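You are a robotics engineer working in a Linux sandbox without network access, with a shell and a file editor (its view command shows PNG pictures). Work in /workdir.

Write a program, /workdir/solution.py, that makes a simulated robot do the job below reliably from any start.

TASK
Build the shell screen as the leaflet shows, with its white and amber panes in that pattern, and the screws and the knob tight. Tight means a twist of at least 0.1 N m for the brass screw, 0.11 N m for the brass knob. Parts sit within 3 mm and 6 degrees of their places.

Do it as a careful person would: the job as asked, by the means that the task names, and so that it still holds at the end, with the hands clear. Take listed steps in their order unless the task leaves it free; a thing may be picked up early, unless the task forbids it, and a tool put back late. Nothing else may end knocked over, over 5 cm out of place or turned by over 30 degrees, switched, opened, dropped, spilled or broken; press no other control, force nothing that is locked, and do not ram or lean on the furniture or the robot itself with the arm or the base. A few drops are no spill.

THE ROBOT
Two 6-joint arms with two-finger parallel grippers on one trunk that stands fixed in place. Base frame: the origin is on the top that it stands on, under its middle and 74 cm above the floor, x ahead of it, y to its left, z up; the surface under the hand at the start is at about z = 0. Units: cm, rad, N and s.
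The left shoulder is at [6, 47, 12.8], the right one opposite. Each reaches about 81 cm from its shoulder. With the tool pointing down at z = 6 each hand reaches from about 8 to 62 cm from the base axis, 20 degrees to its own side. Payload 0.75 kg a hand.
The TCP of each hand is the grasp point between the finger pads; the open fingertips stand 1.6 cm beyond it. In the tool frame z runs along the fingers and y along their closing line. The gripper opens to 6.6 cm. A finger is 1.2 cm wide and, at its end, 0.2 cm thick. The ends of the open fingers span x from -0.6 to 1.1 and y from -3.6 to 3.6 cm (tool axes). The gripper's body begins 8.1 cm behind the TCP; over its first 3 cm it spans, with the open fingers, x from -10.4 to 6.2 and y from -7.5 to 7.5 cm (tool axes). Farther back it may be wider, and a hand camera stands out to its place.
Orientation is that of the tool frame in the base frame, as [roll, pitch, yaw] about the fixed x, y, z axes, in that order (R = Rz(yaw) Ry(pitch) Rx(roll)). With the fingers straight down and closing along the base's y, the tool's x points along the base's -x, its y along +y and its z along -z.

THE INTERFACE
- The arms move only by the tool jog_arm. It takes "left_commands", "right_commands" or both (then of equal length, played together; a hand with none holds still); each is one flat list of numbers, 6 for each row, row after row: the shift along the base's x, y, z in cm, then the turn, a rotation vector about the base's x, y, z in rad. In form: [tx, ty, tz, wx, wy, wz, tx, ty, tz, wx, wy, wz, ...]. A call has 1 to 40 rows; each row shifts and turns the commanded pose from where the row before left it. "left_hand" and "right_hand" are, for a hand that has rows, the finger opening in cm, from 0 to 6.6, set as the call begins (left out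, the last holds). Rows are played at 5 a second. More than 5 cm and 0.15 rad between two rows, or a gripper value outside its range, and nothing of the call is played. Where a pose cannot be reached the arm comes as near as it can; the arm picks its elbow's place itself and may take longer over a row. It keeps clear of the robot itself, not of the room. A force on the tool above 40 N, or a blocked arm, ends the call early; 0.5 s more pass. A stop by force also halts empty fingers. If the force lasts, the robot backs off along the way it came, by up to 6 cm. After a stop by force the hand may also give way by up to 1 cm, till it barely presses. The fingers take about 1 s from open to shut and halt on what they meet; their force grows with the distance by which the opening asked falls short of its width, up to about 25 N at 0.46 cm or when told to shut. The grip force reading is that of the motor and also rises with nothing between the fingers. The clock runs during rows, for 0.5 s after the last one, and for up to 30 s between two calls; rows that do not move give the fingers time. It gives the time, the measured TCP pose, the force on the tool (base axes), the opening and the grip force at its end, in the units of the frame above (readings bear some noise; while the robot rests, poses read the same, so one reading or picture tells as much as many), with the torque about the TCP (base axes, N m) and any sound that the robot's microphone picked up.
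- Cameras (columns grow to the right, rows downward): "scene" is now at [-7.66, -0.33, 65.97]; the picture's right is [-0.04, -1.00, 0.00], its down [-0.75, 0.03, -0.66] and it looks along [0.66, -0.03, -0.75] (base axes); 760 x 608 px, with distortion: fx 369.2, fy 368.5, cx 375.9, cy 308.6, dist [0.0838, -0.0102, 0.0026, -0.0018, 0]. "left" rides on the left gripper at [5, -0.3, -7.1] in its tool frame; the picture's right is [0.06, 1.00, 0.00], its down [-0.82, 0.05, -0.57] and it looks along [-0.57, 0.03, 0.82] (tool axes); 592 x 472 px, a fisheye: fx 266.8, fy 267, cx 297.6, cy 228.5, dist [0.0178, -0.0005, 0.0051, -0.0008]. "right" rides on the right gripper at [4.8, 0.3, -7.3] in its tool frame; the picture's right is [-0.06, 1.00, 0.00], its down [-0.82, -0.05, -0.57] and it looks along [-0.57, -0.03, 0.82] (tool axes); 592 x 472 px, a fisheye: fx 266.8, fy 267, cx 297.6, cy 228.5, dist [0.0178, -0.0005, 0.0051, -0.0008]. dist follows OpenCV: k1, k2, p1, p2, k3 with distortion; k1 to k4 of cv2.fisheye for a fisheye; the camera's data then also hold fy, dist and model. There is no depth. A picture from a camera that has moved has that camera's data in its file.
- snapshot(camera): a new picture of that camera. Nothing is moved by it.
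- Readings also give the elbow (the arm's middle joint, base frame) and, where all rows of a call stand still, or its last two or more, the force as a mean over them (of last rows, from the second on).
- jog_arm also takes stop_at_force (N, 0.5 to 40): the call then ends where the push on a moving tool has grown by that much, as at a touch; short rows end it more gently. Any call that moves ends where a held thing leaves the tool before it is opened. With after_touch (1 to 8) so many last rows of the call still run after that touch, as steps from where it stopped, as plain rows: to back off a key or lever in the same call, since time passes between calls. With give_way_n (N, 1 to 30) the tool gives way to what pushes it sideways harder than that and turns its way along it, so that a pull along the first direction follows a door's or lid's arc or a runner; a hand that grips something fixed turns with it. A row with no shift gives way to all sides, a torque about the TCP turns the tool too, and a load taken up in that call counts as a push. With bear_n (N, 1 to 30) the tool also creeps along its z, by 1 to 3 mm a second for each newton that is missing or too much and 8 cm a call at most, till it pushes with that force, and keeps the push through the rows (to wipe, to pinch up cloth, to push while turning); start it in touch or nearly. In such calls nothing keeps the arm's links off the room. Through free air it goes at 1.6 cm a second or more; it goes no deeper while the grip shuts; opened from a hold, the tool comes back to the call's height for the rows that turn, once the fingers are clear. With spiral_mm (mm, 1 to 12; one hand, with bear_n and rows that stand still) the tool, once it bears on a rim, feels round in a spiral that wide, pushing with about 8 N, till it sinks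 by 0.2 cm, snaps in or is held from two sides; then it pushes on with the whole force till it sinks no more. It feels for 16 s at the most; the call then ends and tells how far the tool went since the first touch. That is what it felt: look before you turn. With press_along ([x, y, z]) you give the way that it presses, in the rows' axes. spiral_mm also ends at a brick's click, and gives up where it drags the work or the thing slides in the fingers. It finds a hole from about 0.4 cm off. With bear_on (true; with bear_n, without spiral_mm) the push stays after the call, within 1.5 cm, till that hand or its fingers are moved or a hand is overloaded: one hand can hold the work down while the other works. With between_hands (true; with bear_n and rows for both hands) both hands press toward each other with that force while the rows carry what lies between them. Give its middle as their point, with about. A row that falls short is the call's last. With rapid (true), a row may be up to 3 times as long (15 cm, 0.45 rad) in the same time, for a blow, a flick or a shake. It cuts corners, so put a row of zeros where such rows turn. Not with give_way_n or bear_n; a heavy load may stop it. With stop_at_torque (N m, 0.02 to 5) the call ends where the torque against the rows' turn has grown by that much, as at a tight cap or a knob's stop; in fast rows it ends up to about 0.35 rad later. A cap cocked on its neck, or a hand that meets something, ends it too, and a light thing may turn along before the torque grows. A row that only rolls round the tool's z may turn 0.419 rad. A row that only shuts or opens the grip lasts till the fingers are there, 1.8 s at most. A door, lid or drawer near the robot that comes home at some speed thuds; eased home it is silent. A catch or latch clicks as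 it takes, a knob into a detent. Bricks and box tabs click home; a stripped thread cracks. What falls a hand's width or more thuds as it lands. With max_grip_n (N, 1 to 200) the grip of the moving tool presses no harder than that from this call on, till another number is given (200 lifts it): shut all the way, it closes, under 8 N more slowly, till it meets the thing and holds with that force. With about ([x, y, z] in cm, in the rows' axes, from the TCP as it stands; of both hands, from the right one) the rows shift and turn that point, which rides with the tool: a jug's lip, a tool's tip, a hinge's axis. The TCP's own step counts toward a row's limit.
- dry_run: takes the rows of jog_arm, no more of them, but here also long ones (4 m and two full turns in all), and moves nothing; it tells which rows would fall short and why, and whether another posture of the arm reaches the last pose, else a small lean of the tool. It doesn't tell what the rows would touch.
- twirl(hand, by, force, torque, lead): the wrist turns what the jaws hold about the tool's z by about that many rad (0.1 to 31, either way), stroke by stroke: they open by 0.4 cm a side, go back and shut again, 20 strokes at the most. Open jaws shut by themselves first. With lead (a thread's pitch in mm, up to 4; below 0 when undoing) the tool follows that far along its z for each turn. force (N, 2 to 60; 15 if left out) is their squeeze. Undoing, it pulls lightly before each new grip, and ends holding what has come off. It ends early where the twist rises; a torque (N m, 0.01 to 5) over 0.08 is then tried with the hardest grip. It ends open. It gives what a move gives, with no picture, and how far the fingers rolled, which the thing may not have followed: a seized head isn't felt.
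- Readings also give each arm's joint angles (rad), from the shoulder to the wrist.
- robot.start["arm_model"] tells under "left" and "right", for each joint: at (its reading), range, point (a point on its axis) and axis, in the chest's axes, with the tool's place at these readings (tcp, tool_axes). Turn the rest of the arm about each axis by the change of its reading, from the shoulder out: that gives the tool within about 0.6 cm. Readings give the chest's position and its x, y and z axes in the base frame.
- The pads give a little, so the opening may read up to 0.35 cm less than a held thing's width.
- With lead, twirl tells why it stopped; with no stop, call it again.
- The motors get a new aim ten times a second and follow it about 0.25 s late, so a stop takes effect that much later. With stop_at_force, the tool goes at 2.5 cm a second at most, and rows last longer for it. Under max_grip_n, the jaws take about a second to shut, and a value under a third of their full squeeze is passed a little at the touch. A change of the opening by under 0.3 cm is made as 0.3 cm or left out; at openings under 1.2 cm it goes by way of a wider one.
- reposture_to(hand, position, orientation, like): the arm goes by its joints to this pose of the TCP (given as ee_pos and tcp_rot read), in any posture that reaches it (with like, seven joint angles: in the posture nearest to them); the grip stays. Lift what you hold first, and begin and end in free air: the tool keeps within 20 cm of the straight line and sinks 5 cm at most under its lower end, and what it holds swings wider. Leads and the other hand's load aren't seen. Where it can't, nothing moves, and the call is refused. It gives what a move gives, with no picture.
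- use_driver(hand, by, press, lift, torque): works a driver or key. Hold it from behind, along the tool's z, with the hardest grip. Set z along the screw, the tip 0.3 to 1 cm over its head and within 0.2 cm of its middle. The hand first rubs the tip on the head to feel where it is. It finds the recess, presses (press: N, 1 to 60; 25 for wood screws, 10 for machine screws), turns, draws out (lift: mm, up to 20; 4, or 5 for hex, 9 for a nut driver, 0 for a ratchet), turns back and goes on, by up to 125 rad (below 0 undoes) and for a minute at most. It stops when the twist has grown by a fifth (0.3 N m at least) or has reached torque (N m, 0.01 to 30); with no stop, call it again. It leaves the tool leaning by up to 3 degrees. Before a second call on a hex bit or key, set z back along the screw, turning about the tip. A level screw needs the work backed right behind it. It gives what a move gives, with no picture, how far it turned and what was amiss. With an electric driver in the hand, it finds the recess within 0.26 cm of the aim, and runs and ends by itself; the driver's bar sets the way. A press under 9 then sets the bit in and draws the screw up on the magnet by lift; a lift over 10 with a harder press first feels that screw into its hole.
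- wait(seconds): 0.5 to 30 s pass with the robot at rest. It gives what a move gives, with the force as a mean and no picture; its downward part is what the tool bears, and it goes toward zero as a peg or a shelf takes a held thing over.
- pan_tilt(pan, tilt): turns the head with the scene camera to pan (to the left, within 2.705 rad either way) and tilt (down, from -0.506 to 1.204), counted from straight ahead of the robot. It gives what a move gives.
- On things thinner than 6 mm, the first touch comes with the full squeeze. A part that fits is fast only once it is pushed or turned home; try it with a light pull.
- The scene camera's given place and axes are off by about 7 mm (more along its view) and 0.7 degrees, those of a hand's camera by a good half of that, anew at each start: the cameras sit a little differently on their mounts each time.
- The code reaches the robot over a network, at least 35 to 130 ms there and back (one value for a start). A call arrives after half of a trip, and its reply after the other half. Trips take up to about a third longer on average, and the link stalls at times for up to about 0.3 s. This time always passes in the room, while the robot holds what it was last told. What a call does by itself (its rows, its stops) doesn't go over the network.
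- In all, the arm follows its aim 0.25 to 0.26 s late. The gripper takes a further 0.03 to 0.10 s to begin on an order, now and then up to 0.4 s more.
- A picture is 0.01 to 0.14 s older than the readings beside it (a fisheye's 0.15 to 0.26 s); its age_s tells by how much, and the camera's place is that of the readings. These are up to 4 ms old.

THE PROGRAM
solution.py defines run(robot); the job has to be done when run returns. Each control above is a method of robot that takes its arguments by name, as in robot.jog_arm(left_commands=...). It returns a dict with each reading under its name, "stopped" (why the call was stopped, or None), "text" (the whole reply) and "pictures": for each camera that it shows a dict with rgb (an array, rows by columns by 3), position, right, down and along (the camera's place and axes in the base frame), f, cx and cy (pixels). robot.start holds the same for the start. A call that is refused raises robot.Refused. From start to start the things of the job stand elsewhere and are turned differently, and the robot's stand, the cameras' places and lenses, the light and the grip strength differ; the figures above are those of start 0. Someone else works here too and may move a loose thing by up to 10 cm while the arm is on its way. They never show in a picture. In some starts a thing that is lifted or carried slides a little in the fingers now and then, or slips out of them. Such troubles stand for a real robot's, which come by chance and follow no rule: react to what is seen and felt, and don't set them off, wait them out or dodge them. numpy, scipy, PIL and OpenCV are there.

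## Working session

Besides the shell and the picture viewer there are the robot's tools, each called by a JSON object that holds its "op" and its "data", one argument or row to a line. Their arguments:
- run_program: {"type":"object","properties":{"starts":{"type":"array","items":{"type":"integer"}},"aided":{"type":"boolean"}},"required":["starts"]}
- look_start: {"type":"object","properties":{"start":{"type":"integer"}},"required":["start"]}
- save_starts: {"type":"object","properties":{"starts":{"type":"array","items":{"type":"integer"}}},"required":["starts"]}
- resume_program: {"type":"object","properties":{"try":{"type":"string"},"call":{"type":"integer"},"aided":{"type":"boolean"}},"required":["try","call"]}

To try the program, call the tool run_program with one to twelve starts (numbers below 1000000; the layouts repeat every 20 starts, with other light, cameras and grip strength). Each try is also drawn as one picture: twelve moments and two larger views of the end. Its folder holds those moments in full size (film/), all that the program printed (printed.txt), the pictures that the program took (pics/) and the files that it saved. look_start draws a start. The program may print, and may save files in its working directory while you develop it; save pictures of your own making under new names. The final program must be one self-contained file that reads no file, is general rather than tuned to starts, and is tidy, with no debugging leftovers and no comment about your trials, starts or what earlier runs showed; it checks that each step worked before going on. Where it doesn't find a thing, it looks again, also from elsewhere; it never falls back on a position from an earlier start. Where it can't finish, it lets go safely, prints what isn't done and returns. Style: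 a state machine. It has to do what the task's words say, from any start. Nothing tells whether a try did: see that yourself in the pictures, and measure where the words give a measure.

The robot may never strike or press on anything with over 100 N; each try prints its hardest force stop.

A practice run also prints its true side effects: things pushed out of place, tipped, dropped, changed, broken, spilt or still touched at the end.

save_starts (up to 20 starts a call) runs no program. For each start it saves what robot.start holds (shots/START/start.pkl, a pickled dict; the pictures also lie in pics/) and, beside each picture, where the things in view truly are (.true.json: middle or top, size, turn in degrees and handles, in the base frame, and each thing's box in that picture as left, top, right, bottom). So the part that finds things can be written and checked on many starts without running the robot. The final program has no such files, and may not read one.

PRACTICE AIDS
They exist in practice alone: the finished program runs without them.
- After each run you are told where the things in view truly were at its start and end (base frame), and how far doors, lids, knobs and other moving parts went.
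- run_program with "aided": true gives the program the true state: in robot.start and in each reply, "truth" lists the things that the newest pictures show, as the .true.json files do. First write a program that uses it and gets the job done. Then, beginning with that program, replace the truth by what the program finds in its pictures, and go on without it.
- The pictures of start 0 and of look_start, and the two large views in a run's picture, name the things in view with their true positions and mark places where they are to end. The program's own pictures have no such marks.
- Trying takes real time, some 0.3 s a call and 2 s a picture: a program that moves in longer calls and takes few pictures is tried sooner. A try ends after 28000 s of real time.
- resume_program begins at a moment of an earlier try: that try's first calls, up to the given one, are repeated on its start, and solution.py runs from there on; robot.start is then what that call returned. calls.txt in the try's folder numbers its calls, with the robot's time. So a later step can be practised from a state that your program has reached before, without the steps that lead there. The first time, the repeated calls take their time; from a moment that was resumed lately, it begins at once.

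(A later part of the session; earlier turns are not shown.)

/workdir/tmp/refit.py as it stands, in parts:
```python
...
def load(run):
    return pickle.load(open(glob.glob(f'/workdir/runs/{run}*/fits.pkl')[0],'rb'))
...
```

View /workdir/runs/042_start0/film.png

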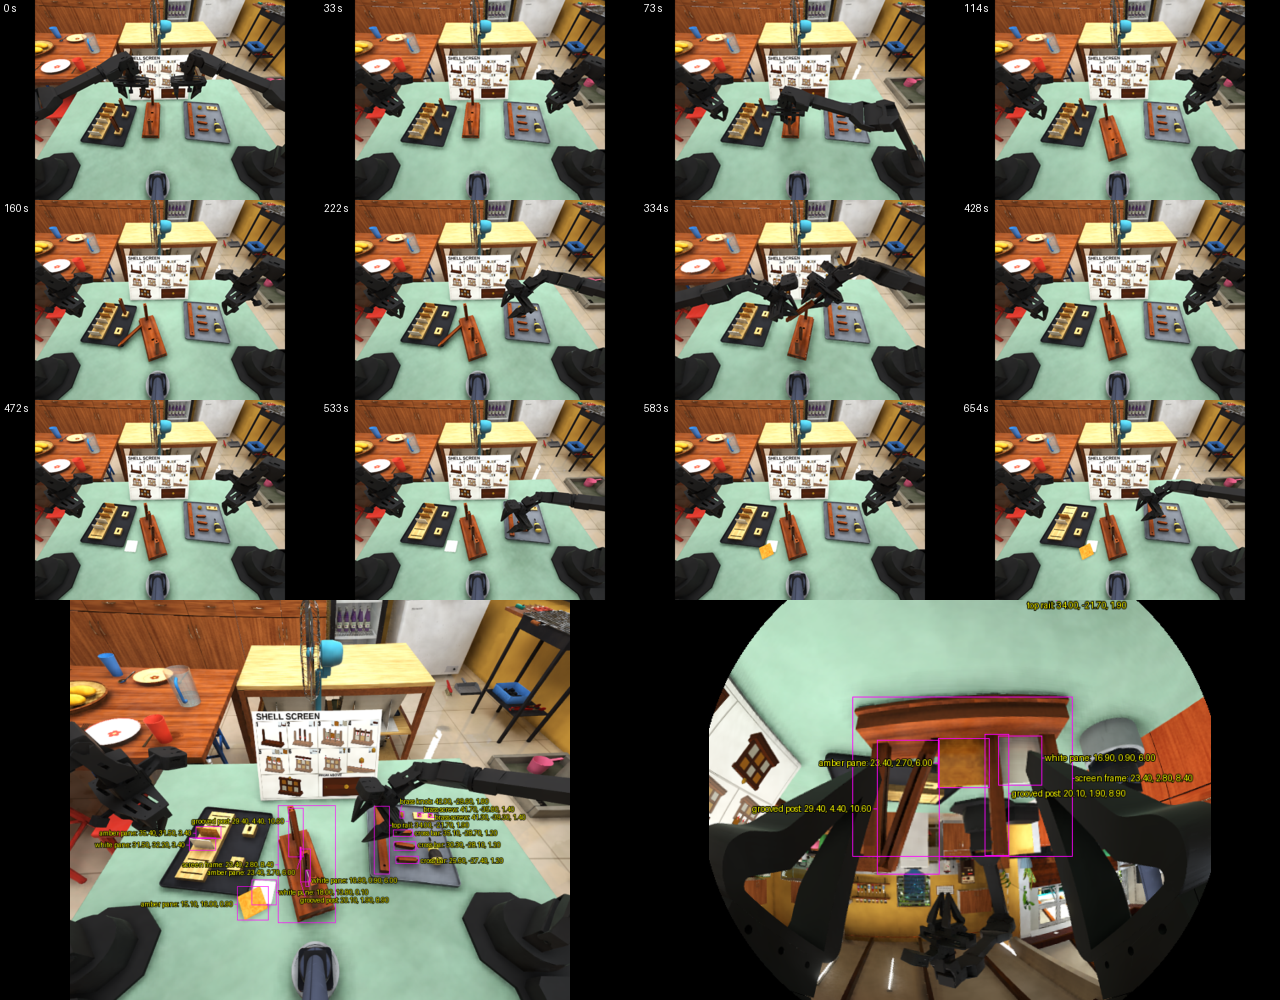

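```bash
cd /workdir; sed -n 401,510p runs/042_start0/printed.txt | cut -c1-190
```

```text
== #105 t=241 SEARCH step 1 post frame (22.98,3.09,0.02|-0.1,0.0,16.0)
   #106 left -> (22.00,31.00,26.00|0.0,-0.0,-34.4) err [0.11 0.09 0.04|-0.2 -0.4 -0.1] F [-0.1, 1.6, -1.8] w 6.59 
   #107 right -> (22.00,-31.00,26.00|0.0,-0.0,34.4) err [0.00 0.07 -0.08|0.4 0.0 -0.2] F [-0.8, -2.1, -4.3] w 6.49 
   #108 best_lie [False, True] 0.83 (23.53,15.33,0.18|-0.6,1.5,-42.4)
   #108 best_lie [True, False] 0.58 (30.02,-20.68,0.10|-0.2,0.8,172.4)
   #108 best_lie [False, True] 0.57 (38.69,-22.85,0.23|-0.0,0.3,-7.2)
   #108 best_lie [False, True] 0.32 (47.08,-23.32,0.21|-0.1,0.9,178.3)
   #108 best_lie [False, True] 0.30 (21.82,-19.75,0.16|-0.0,0.2,-5.7)
   #108 best_lie [True, False] 0.34 (25.16,-32.36,0.20|0.0,0.6,-93.4)
   #109 left -> (22.08,17.95,23.00|0.0,-0.0,-61.0) err [-0.01 -0.20 0.03|0.3 -0.1 0.1] F [3.3, -5.2, 4.0] w 6.59 
   #110 fit 6 score 0.72 at (22.69,14.43,0.43|-0.5,-0.3,-47.2) moved [-0.03 -1.24 0.23|0.1 -1.7 -4.8] sd [0.16 0.09 0.74|1.3 4.4 0.5]
   #110 fit 6 score 0.60 at (22.53,14.57,0.29|0.6,0.0,132.8) moved [0.23 1.24 0.09|-0.1 1.4 -4.8] sd [0.11 0.09 0.73|1.3 4.8 0.6]
   #110 fit 6 score 0.65 at (22.72,14.46,0.39|-0.5,-0.5,-47.1) moved [-0.02 -1.20 0.19|0.2 -1.9 -4.7] sd [0.15 0.09 0.75|1.3 4.8 0.6]
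   #110 fit 6 score 0.58 at (22.56,14.59,0.24|0.5,0.7,132.8) moved [0.22 1.20 0.04|-0.1 2.1 -4.8] sd [0.13 0.09 0.72|1.3 4.9 0.6]
   #110 best_lie [True, False] 0.72 (22.69,14.43,0.43|-0.5,-0.3,-47.2)
   #111 left -> (22.00,31.00,26.00|0.0,-0.0,-34.4) err [-0.02 -0.06 0.18|-0.1 -0.4 0.1] F [0.7, -2.1, 1.8] w 6.59 
   #112 right -> (28.65,4.74,20.02|-0.1,-27.5,16.0) err [-0.13 0.18 -0.00|0.5 0.2 -0.1] F [2.1, 9.5, 3.3] w 4.98 
   #113 fit 18 score 0.92 at (22.87,3.22,0.03|0.2,0.0,16.1) moved [-0.07 0.15 0.01|0.2 0.0 0.2] sd [0.02 0.02 0.02|0.0 0.1 0.1]
   #114 right -> (32.97,5.98,14.52|-0.1,-17.2,16.1) err [0.09 -0.24 1.17|1.4 -0.4 0.3] F [2.9, 6.7, 4.6] w 4.98 
   #115 right -> (32.97,5.98,14.52|-0.1,-17.2,16.1) err [0.05 0.01 -0.18|-0.2 0.4 0.1] F [-0.6, -3.5, -1.4] w 4.98 
   #116 grip (0,) w 1.6 force 25.0
   #117 right -> (32.89,-5.78,14.50|0.0,-17.2,-15.8) err [0.36 0.18 -0.12|0.2 -0.1 0.2] F [6.1, 5.7, 0.6] w 1.6 T
   #118 right -> (32.64,-5.91,14.50|-0.0,-17.2,-15.8) err [0.52 0.02 -0.13|0.4 -0.2 -0.4] F [6.3, 7.3, 4.5] w 1.6 T
   #119 grip (5,) w 5.0 force 0.0
   #120 right -> (28.88,-4.53,20.00|0.0,-27.5,-16.2) err [-0.23 0.17 -0.59|-0.2 0.6 -0.0] F [0.1, 0.0, -1.7] w 5.0 
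   #121 fit 18 score 0.90 at (23.23,-2.96,0.03|0.0,-0.0,-16.2) moved [0.04 -0.06 0.03|0.0 -0.0 0.0] sd [0.02 0.03 0.02|0.1 0.1 0.2]
   #122 right -> (22.00,-31.00,26.00|0.0,-0.0,34.4) err [0.24 0.14 -0.38|-0.2 -0.5 -0.1] F [2.8, 2.1, 2.0] w 5.0 
   #122 clear_lean [0.00 0.00 0.00|0.0 0.0 0.0]
   #123 left -> (22.93,14.19,8.33|-0.5,-0.3,-47.2) err [-0.03 -0.18 0.04|-0.1 0.0 -0.3] F [-1.6, 1.2, -2.1] w 4.49 
   #124 fit 6 score 0.74 at (23.03,14.68,1.88|0.1,11.2,-38.3) moved [0.06 0.41 1.45|-0.2 11.4 8.9] sd [0.07 0.04 0.08|1.3 0.7 0.1]
   #124 fit 6 score 0.72 at (23.07,14.65,1.85|-0.1,-10.4,141.6) moved [-0.11 -0.42 1.43|0.2 -10.6 8.8] sd [0.19 0.04 0.08|1.3 1.1 0.1]
   #124 fit 6 score 0.72 at (23.04,14.67,1.19|0.4,12.6,-38.4) moved [0.07 0.41 0.77|-0.0 12.8 8.7] sd [0.11 0.03 0.08|1.2 1.0 0.1]
   #124 fit 6 score 0.71 at (22.98,14.69,1.11|-0.0,-9.9,141.6) moved [-0.01 -0.39 0.68|0.2 -10.2 8.8] sd [0.19 0.03 0.09|1.3 1.2 0.1]
   #124 best_lie [True, False] 0.74 (23.03,14.68,1.88|0.1,11.2,-38.3)
   #124 clear_lean [0.00 0.00 0.00|0.0 0.0 0.0]
   #125 left -> (23.59,14.24,9.67|0.1,11.2,-38.3) err [-0.06 0.29 -0.37|0.3 0.2 -0.1] F [-0.1, -0.3, -1.5] w 4.49 
== #125 t=299 GRASP step 1 post frame (23.22,-2.96,0.01|0.0,-0.0,-16.2)
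   #126 left -> (23.59,14.24,6.67|0.1,11.2,-38.3) err [0.05 -0.10 -0.14|0.0 -0.1 0.3] F [2.4, -3.6, 0.3] w 3.51 
   #127 fit 6 score 0.68 at (23.04,14.66,1.92|0.1,11.1,-38.2) moved [0.01 -0.01 0.05|0.0 -0.1 0.1] sd [0.07 0.01 0.05|0.4 0.4 0.1]
   #128 left -> (23.59,14.22,4.52|0.1,11.1,-38.2) err [0.04 -0.02 0.07|-0.3 -0.2 0.2] F [-1.6, 3.1, -0.6] w 3.51 
   #129 left -> (23.59,14.22,3.72|0.1,11.1,-38.2) err [0.09 -0.16 0.03|-0.1 -0.1 -0.1] F [2.8, -2.0, -0.4] w 3.51 
   #130 left -> (23.59,14.22,3.72|0.1,11.1,-38.2) err [-0.07 0.09 -0.06|0.3 0.1 -0.0] F [-1.8, 3.2, -2.7] w 3.51 
   #131 left -> (23.59,14.22,3.72|0.1,11.1,-38.2) err [-0.06 0.08 -0.03|0.3 0.1 -0.0] F [0.3, -0.7, -1.4] w 3.51 
   #132 left -> (23.59,14.22,3.72|0.1,11.1,-38.2) err [-0.04 0.06 -0.02|0.3 0.0 0.1] F [-1.9, 3.0, -2.6] w 3.51 
   #133 left -> (23.59,14.22,3.02|0.1,11.1,-38.2) err [0.09 -0.15 -0.04|0.1 0.0 0.1] F [1.2, -0.5, -1.2] w 3.51 T
   #134 grip (0, 200) w 1.53 force 25.5
   #135 left -> (23.64,14.04,7.01|-0.0,11.2,-38.2) err [-0.01 -0.00 -0.07|0.2 0.2 0.2] F [-1.0, 1.1, -2.0] w 1.53 
   #136 fit POST score 0.95 at (16.83,19.41,7.30|97.1,0.0,51.7) moved [0.06 -0.97 0.00|-4.4 -0.4 0.0] sd [0.01 0.06 0.08|0.4 0.0 0.7]
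   #136 find_held held (-8.50,0.06,-1.39|85.6,-0.0,89.6) 
== #136 t=317 PARK step 1 post frame (23.22,-2.96,0.01|0.0,-0.0,-16.2)
== #136 t=317 HAND_OVER step 1 post frame (23.22,-2.96,0.01|0.0,-0.0,-16.2)
   #137 left -> (20.00,0.00,28.00|-0.3,-42.8,-89.5) err [-0.15 0.20 0.65|-0.6 -0.3 -0.1] F [0.4, -0.8, -1.3] w 1.53 
   #138 fit POST score 0.92 at (19.87,5.44,21.58|41.0,-0.2,-0.1) moved [-0.01 -0.20 -0.12|-1.2 0.1 0.0] sd [0.01 0.06 0.08|0.4 0.0 0.8]
   #138 find_held held (-8.61,0.05,-1.60|84.3,-0.0,89.7) 
   #139 right -> (20.16,-6.17,34.94|41.0,-0.2,-0.1) err [0.08 -0.05 0.18|0.2 -0.2 0.1] F [2.3, 3.1, 2.5] w 3.59 
   #140 fit POST score 0.12 at (19.91,5.48,21.61|40.9,-0.2,0.0) moved [0.03 0.05 -0.00|-0.2 0.1 0.1] sd [0.14 0.12 0.09|0.5 0.5 0.8]
   #141 right -> (20.17,-4.73,33.28|41.0,-0.2,-0.1) err [-0.00 -0.17 0.15|0.1 -0.2 0.3] F [0.9, 2.0, 3.2] w 3.59 
   #142 right -> (20.17,-4.20,32.67|41.0,-0.2,-0.1) err [-0.15 -0.07 0.02|-0.1 -0.1 0.4] F [1.1, 0.2, 0.0] w 3.59 
   #143 right -> (20.17,-4.20,32.67|41.0,-0.2,-0.1) err [-0.11 -0.06 0.03|-0.1 0.1 0.2] F [-0.1, -0.3, -1.2] w 3.59 
   #144 right -> (20.17,-4.20,32.67|41.0,-0.2,-0.1) err [0.04 0.01 0.06|0.3 -0.1 -0.3] F [1.8, 3.8, 3.9] w 3.59 
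   #145 grip (0,) w 1.53 force 25.4
   #146 grip (3.5300000000000002,) w 3.53 force 0.0
   #147 left -> (19.87,3.71,32.23|-0.1,-43.3,-89.9) err [-0.07 0.21 0.34|-0.2 0.0 0.4] F [-1.6, 4.8, -5.2] w 3.53 
   #148 left -> (22.00,31.00,26.00|0.0,-0.0,-34.4) err [-0.07 -0.06 -0.20|-0.3 -0.0 0.3] F [0.5, -1.1, 0.6] w 3.53 
   #149 right -> (20.27,-18.23,32.69|41.0,-0.5,-0.3) err [0.05 0.13 -0.04|0.1 -0.3 -0.3] F [1.3, 2.6, 3.6] w 1.43 
   #150 right -> (15.00,-20.00,20.00|-0.0,-0.0,0.0) err [0.13 0.16 -0.17|0.1 0.4 -0.3] F [1.1, 0.2, -0.9] w 1.43 
   #151 fit POST score 0.39 at (14.44,-19.81,5.07|0.3,1.1,-0.1) moved [-0.13 0.01 -0.01|0.2 0.5 0.2] sd [0.08 0.05 0.08|0.2 0.4 0.5]
   #151 fit POST score 0.39 at (14.44,-19.79,4.99|0.5,1.2,0.1) moved [-0.13 0.03 -0.10|0.4 0.6 0.4] sd [0.08 0.06 0.12|0.2 0.4 1.6]
HAND_OVER: the post is not as it was in the fingers
== #151 t=354 RECOVER step 1 post frame (23.22,-2.96,0.01|0.0,-0.0,-16.2)
   #152 grip (5.029999999999999,) w 5.04 force 0.1
   #153 grip (0,) w 1.43 force 24.7
== #154 t=358 PARK step 1 post frame (23.23,-2.96,0.00|-0.0,-0.0,-16.3)
== #154 t=358 CARRY step 1 post frame (23.23,-2.96,0.00|-0.0,-0.0,-16.3)
   #155 left -> (30.94,11.46,13.00|0.0,-37.2,-106.3) err [0.09 0.04 0.01|0.4 -0.3 0.0] F [-5.5, 4.6, -3.6] w 6.59 
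   #156 right -> (24.60,-11.69,19.25|-0.0,-0.3,-16.3) err [0.08 -0.09 -0.23|-0.1 0.1 -0.1] F [-0.4, 0.3, -0.7] w 1.43 
   #157 right -> (26.84,-4.01,19.25|-0.0,-0.3,-16.3) err [-0.03 -0.16 -0.14|-0.1 0.2 -0.3] F [-4.0, -8.2, -0.1] w 1.43 
   #158 fit 18 score 0.79 at (23.19,-3.00,0.06|-0.0,0.0,-16.2) moved [-0.02 -0.05 0.06|-0.0 0.0 0.1] sd [0.03 0.01 0.02|0.0 0.1 0.0]
   #159 fit 18 score 0.84 at (23.19,-2.86,-0.07|0.1,-0.0,-16.0) moved [-0.07 0.10 -0.09|0.1 0.0 0.1] sd [0.01 0.02 0.02|0.1 0.1 0.1]
   #158 fit POST score 0.40 at (26.26,-3.99,4.35|0.2,0.7,-16.1) moved [-0.14 0.01 0.03|0.2 0.6 0.3] sd [0.04 0.03 0.06|0.1 0.2 0.5]
   #159 fit POST score 0.64 at (26.24,-3.80,4.28|0.7,0.6,-16.4) moved [-0.23 0.18 -0.04|0.7 0.4 0.0] sd [0.04 0.18 0.09|0.7 0.3 0.6]
   #159 find_held held (-0.69,0.18,-14.78|0.7,0.7,0.0) 
   #159 sight_both foot -0.20 0.03 1.35 rot [ 0.71  0.55 -0.32] held [ 0.69  0.18 14.78] 
== #159 t=368 INSERT step 1 post frame (23.18,-2.95,0.01|-0.0,0.0,-16.1)
   #160 right -> (26.91,-4.01,18.22|-0.8,-0.7,-16.1) err [-0.05 0.15 -0.01|0.2 -0.0 -0.0] F [0.1, 1.6, -0.5] w 1.43 
   #162 fit 18 score 0.82 at (23.16,-2.91,0.04|0.0,-0.1,-16.1) moved [-0.03 0.03 0.03|0.0 -0.1 0.0] sd [0.02 0.01 0.02|0.0 0.1 0.0]
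   #163 fit 18 score 0.84 at (23.20,-2.96,0.04|-0.1,-0.0,-16.0) moved [0.05 -0.02 0.02|-0.0 -0.0 0.1] sd [0.01 0.02 0.01|0.1 0.1 0.1]
   #162 fit POST score 0.40 at (26.60,-3.92,3.34|-0.2,0.0,-15.8) moved [0.09 -0.13 -0.03|-0.4 -0.0 0.4] sd [0.04 0.03 0.06|0.1 0.2 0.5]
   #163 fit POST score 0.70 at (26.55,-3.66,3.38|0.6,0.1,-16.2) moved [-0.03 0.10 0.00|0.4 -0.0 -0.0] sd [0.04 0.20 0.10|0.8 0.3 0.6]
   #163 find_held held (-0.72,0.28,-14.78|1.1,0.7,0.0) 
   #163 sight_both foot 0.08 0.24 0.45 rot [ 0.62  0.08 -0.1 ] held [ 0.72  0.28 14.78] 
   #167 aim [0 0] calls 8 foot 0.01 0.08 0.61 rot [ 0.32  0.12 -0.1 ] held [ 0.72  0.28 14.78] 
   #168 dip 1.31 (26.94,-3.93,16.91|-2.4,-0.3,-16.1) F [-3.8, -9.5, -1.1]
   #169 fit 18 score 0.78 at (23.17,-3.00,0.08|-0.1,-0.1,-16.1) moved [0.02 -0.05 0.06|-0.1 -0.1 -0.1] sd [0.02 0.01 0.02|0.0 0.1 0.1]
   #170 fit 18 score 0.83 at (23.17,-2.93,0.01|-0.0,-0.0,-16.1) moved [0.02 0.01 -0.01|0.0 -0.0 0.1] sd [0.01 0.02 0.01|0.1 0.1 0.1]
   #169 fit POST score 0.34 at (26.25,-4.31,2.15|-2.1,0.5,-15.7) moved [0.11 -0.26 -0.02|-0.9 0.0 0.4] sd [0.05 0.03 0.07|0.2 0.3 0.5]
   #170 fit POST score 0.72 at (26.28,-3.96,2.16|-0.8,0.2,-16.1) moved [0.04 0.09 -0.01|0.4 -0.2 -0.0] sd [0.03 0.20 0.10|0.8 0.2 0.6]
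   #170 find_held held (-0.68,0.37,-14.79|1.5,0.4,-0.0) 
   #170 sight_both foot -0.08 -0.11 -0.77 rot [-0.81  0.21  0.03] held [ 0.68  0.37 14.79] 
   #171 right -> (26.92,-4.01,15.32|-1.5,-0.5,-16.1) err [-0.06 0.18 1.52|1.8 -0.6 0.1] F [2.4, 7.7, 16.6] w 1.45 T
   #172 grip (3.1,) w 3.15 force 0.1
   #173 right -> (26.86,-3.99,21.00|0.0,-0.6,-16.0) err [0.03 -0.00 -0.01|-0.1 0.1 -0.1] F [-1.1, -1.9, -2.6] w 3.15 
== #173 t=389 CHECK step 1 post frame (23.15,-2.94,0.02|-0.0,-0.0,-16.1)
   #174 right -> (22.00,-31.00,26.00|0.0,-0.0,34.4) err [-0.04 0.17 0.06|-0.1 -0.2 0.1] F [0.5, 1.1, 1.1] w 3.15 
   #175 left -> (30.82,11.51,22.81|0.0,-37.3,-106.1) err [0.06 0.09 -0.13|0.2 -0.2 0.0] F [-5.4, 5.7, -5.2] w 6.59 
   #176 fit 18 score 0.84 at (23.15,-2.94,-0.01|-0.0,0.0,-16.1) moved [0.01 0.00 -0.03|0.0 0.0 -0.0] sd [0.01 0.02 0.02|0.1 0.1 0.1]
   #176 fit POST score 0.83 at (26.33,-3.86,1.09|-0.3,-0.0,-16.1) moved [-0.08 0.01 -0.03|-0.3 -0.0 0.0] sd [0.04 0.05 0.19|0.6 0.2 0.6]
   #177 left -> (22.00,31.00,26.00|0.0,-0.0,-34.4) err [0.13 -0.13 0.12|-0.4 -0.1 0.1] F [5.1, -3.0, 4.2] w 6.59 
== #177 t=401 PARK step 2 white pane frame (23.17,-2.96,0.02|-0.0,-0.0,-16.1)
   #178 right -> (28.83,-4.58,20.02|-0.0,-27.5,-16.1) err [-0.22 0.02 -0.08|0.3 0.4 -0.2] F [-1.5, -5.5, -3.2] w 5.04 
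```

```bash
cd /workdir; grep -n "best_lie" runs/042_start0/printed.txt | head -20 | cut -c1-100; python3 tmp/fv.py 042_start0 110 123 126 136 --raw -c 2 -g 1.3 2>&1 | tail -1; python3 - <<'E'
import pickle
p,l=pickle.load(open('/workdir/runs/042_start0/fits.pkl','rb')); print([k for k in p if 100<k<180])
E
```

```text
404:   #108 best_lie [False, True] 0.83 (23.53,15.33,0.18|-0.6,1.5,-42.4)
405:   #108 best_lie [True, False] 0.58 (30.02,-20.68,0.10|-0.2,0.8,172.4)
406:   #108 best_lie [False, True] 0.57 (38.69,-22.85,0.23|-0.0,0.3,-7.2)
407:   #108 best_lie [False, True] 0.32 (47.08,-23.32,0.21|-0.1,0.9,178.3)
408:   #108 best_lie [False, True] 0.30 (21.82,-19.75,0.16|-0.0,0.2,-5.7)
409:   #108 best_lie [True, False] 0.34 (25.16,-32.36,0.20|0.0,0.6,-93.4)
415:   #110 best_lie [True, False] 0.72 (22.69,14.43,0.43|-0.5,-0.3,-47.2)
434:   #124 best_lie [True, False] 0.74 (23.03,14.68,1.88|0.1,11.2,-38.3)
KeyError: 123
[101, 103, 105, 108, 110, 113, 121, 124, 127, 136, 138, 140, 151, 154, 158, 159, 162, 163, 169, 170, 176, 179]
```

```bash
cd /workdir && ls && wc -l src/*.py && cat build.py
```

```text
build.py
pics
runs
shots
solution.py
src
start0
tmp
   223 src/a_base.py
   269 src/b_vision.py
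   339 src/c_arm.py
   880 src/d_job.py
    83 src/dev.py
    25 src/t_search.py
    24 src/t_tow.py
    38 src/x1.py
    57 src/x2.py
    55 src/x3.py
    27 src/x4.py
    96 src/x5.py
     4 src/x6.py
    14 src/x7.py
    14 src/x8.py
    37 src/x9.py
  2185 total
#!/usr/bin/env python3
"""build.py [-u UNTIL] [-r RUN CALL] [-x extra.py] [-f]"""
import argparse,pickle,base64,zlib,glob
p=argparse.ArgumentParser();p.add_argument('-u',type=int,default=99);p.add_argument('-r',nargs=2);p.add_argument('-x');p.add_argument('-f',action='store_true');a=p.parse_args()
rd=lambda f:open('/workdir/src/'+f).read()
s='\n\n'.join(rd(f).rstrip('\n')+'\n' for f in ['a_base.py','b_vision.py','c_arm.py','d_job.py'])
if not a.f:
    res=None
    if a.r:
        st=pickle.load(open(glob.glob(f'/workdir/runs/{a.r[0]}*/states.pkl')[0],'rb')); n,b=st[int(a.r[1])]
        res=(int(a.r[1]),n,base64.b64encode(zlib.compress(b)).decode()); print('resume at',n)
    s+=rd('dev.py')+f'_UNTIL = {a.u}\n_RESUME = {res!r}\n'+rd('x2.py')+(rd(a.x) if a.x else '')
open('/workdir/solution.py','w').write(s); compile(s,'solution.py','exec')
```

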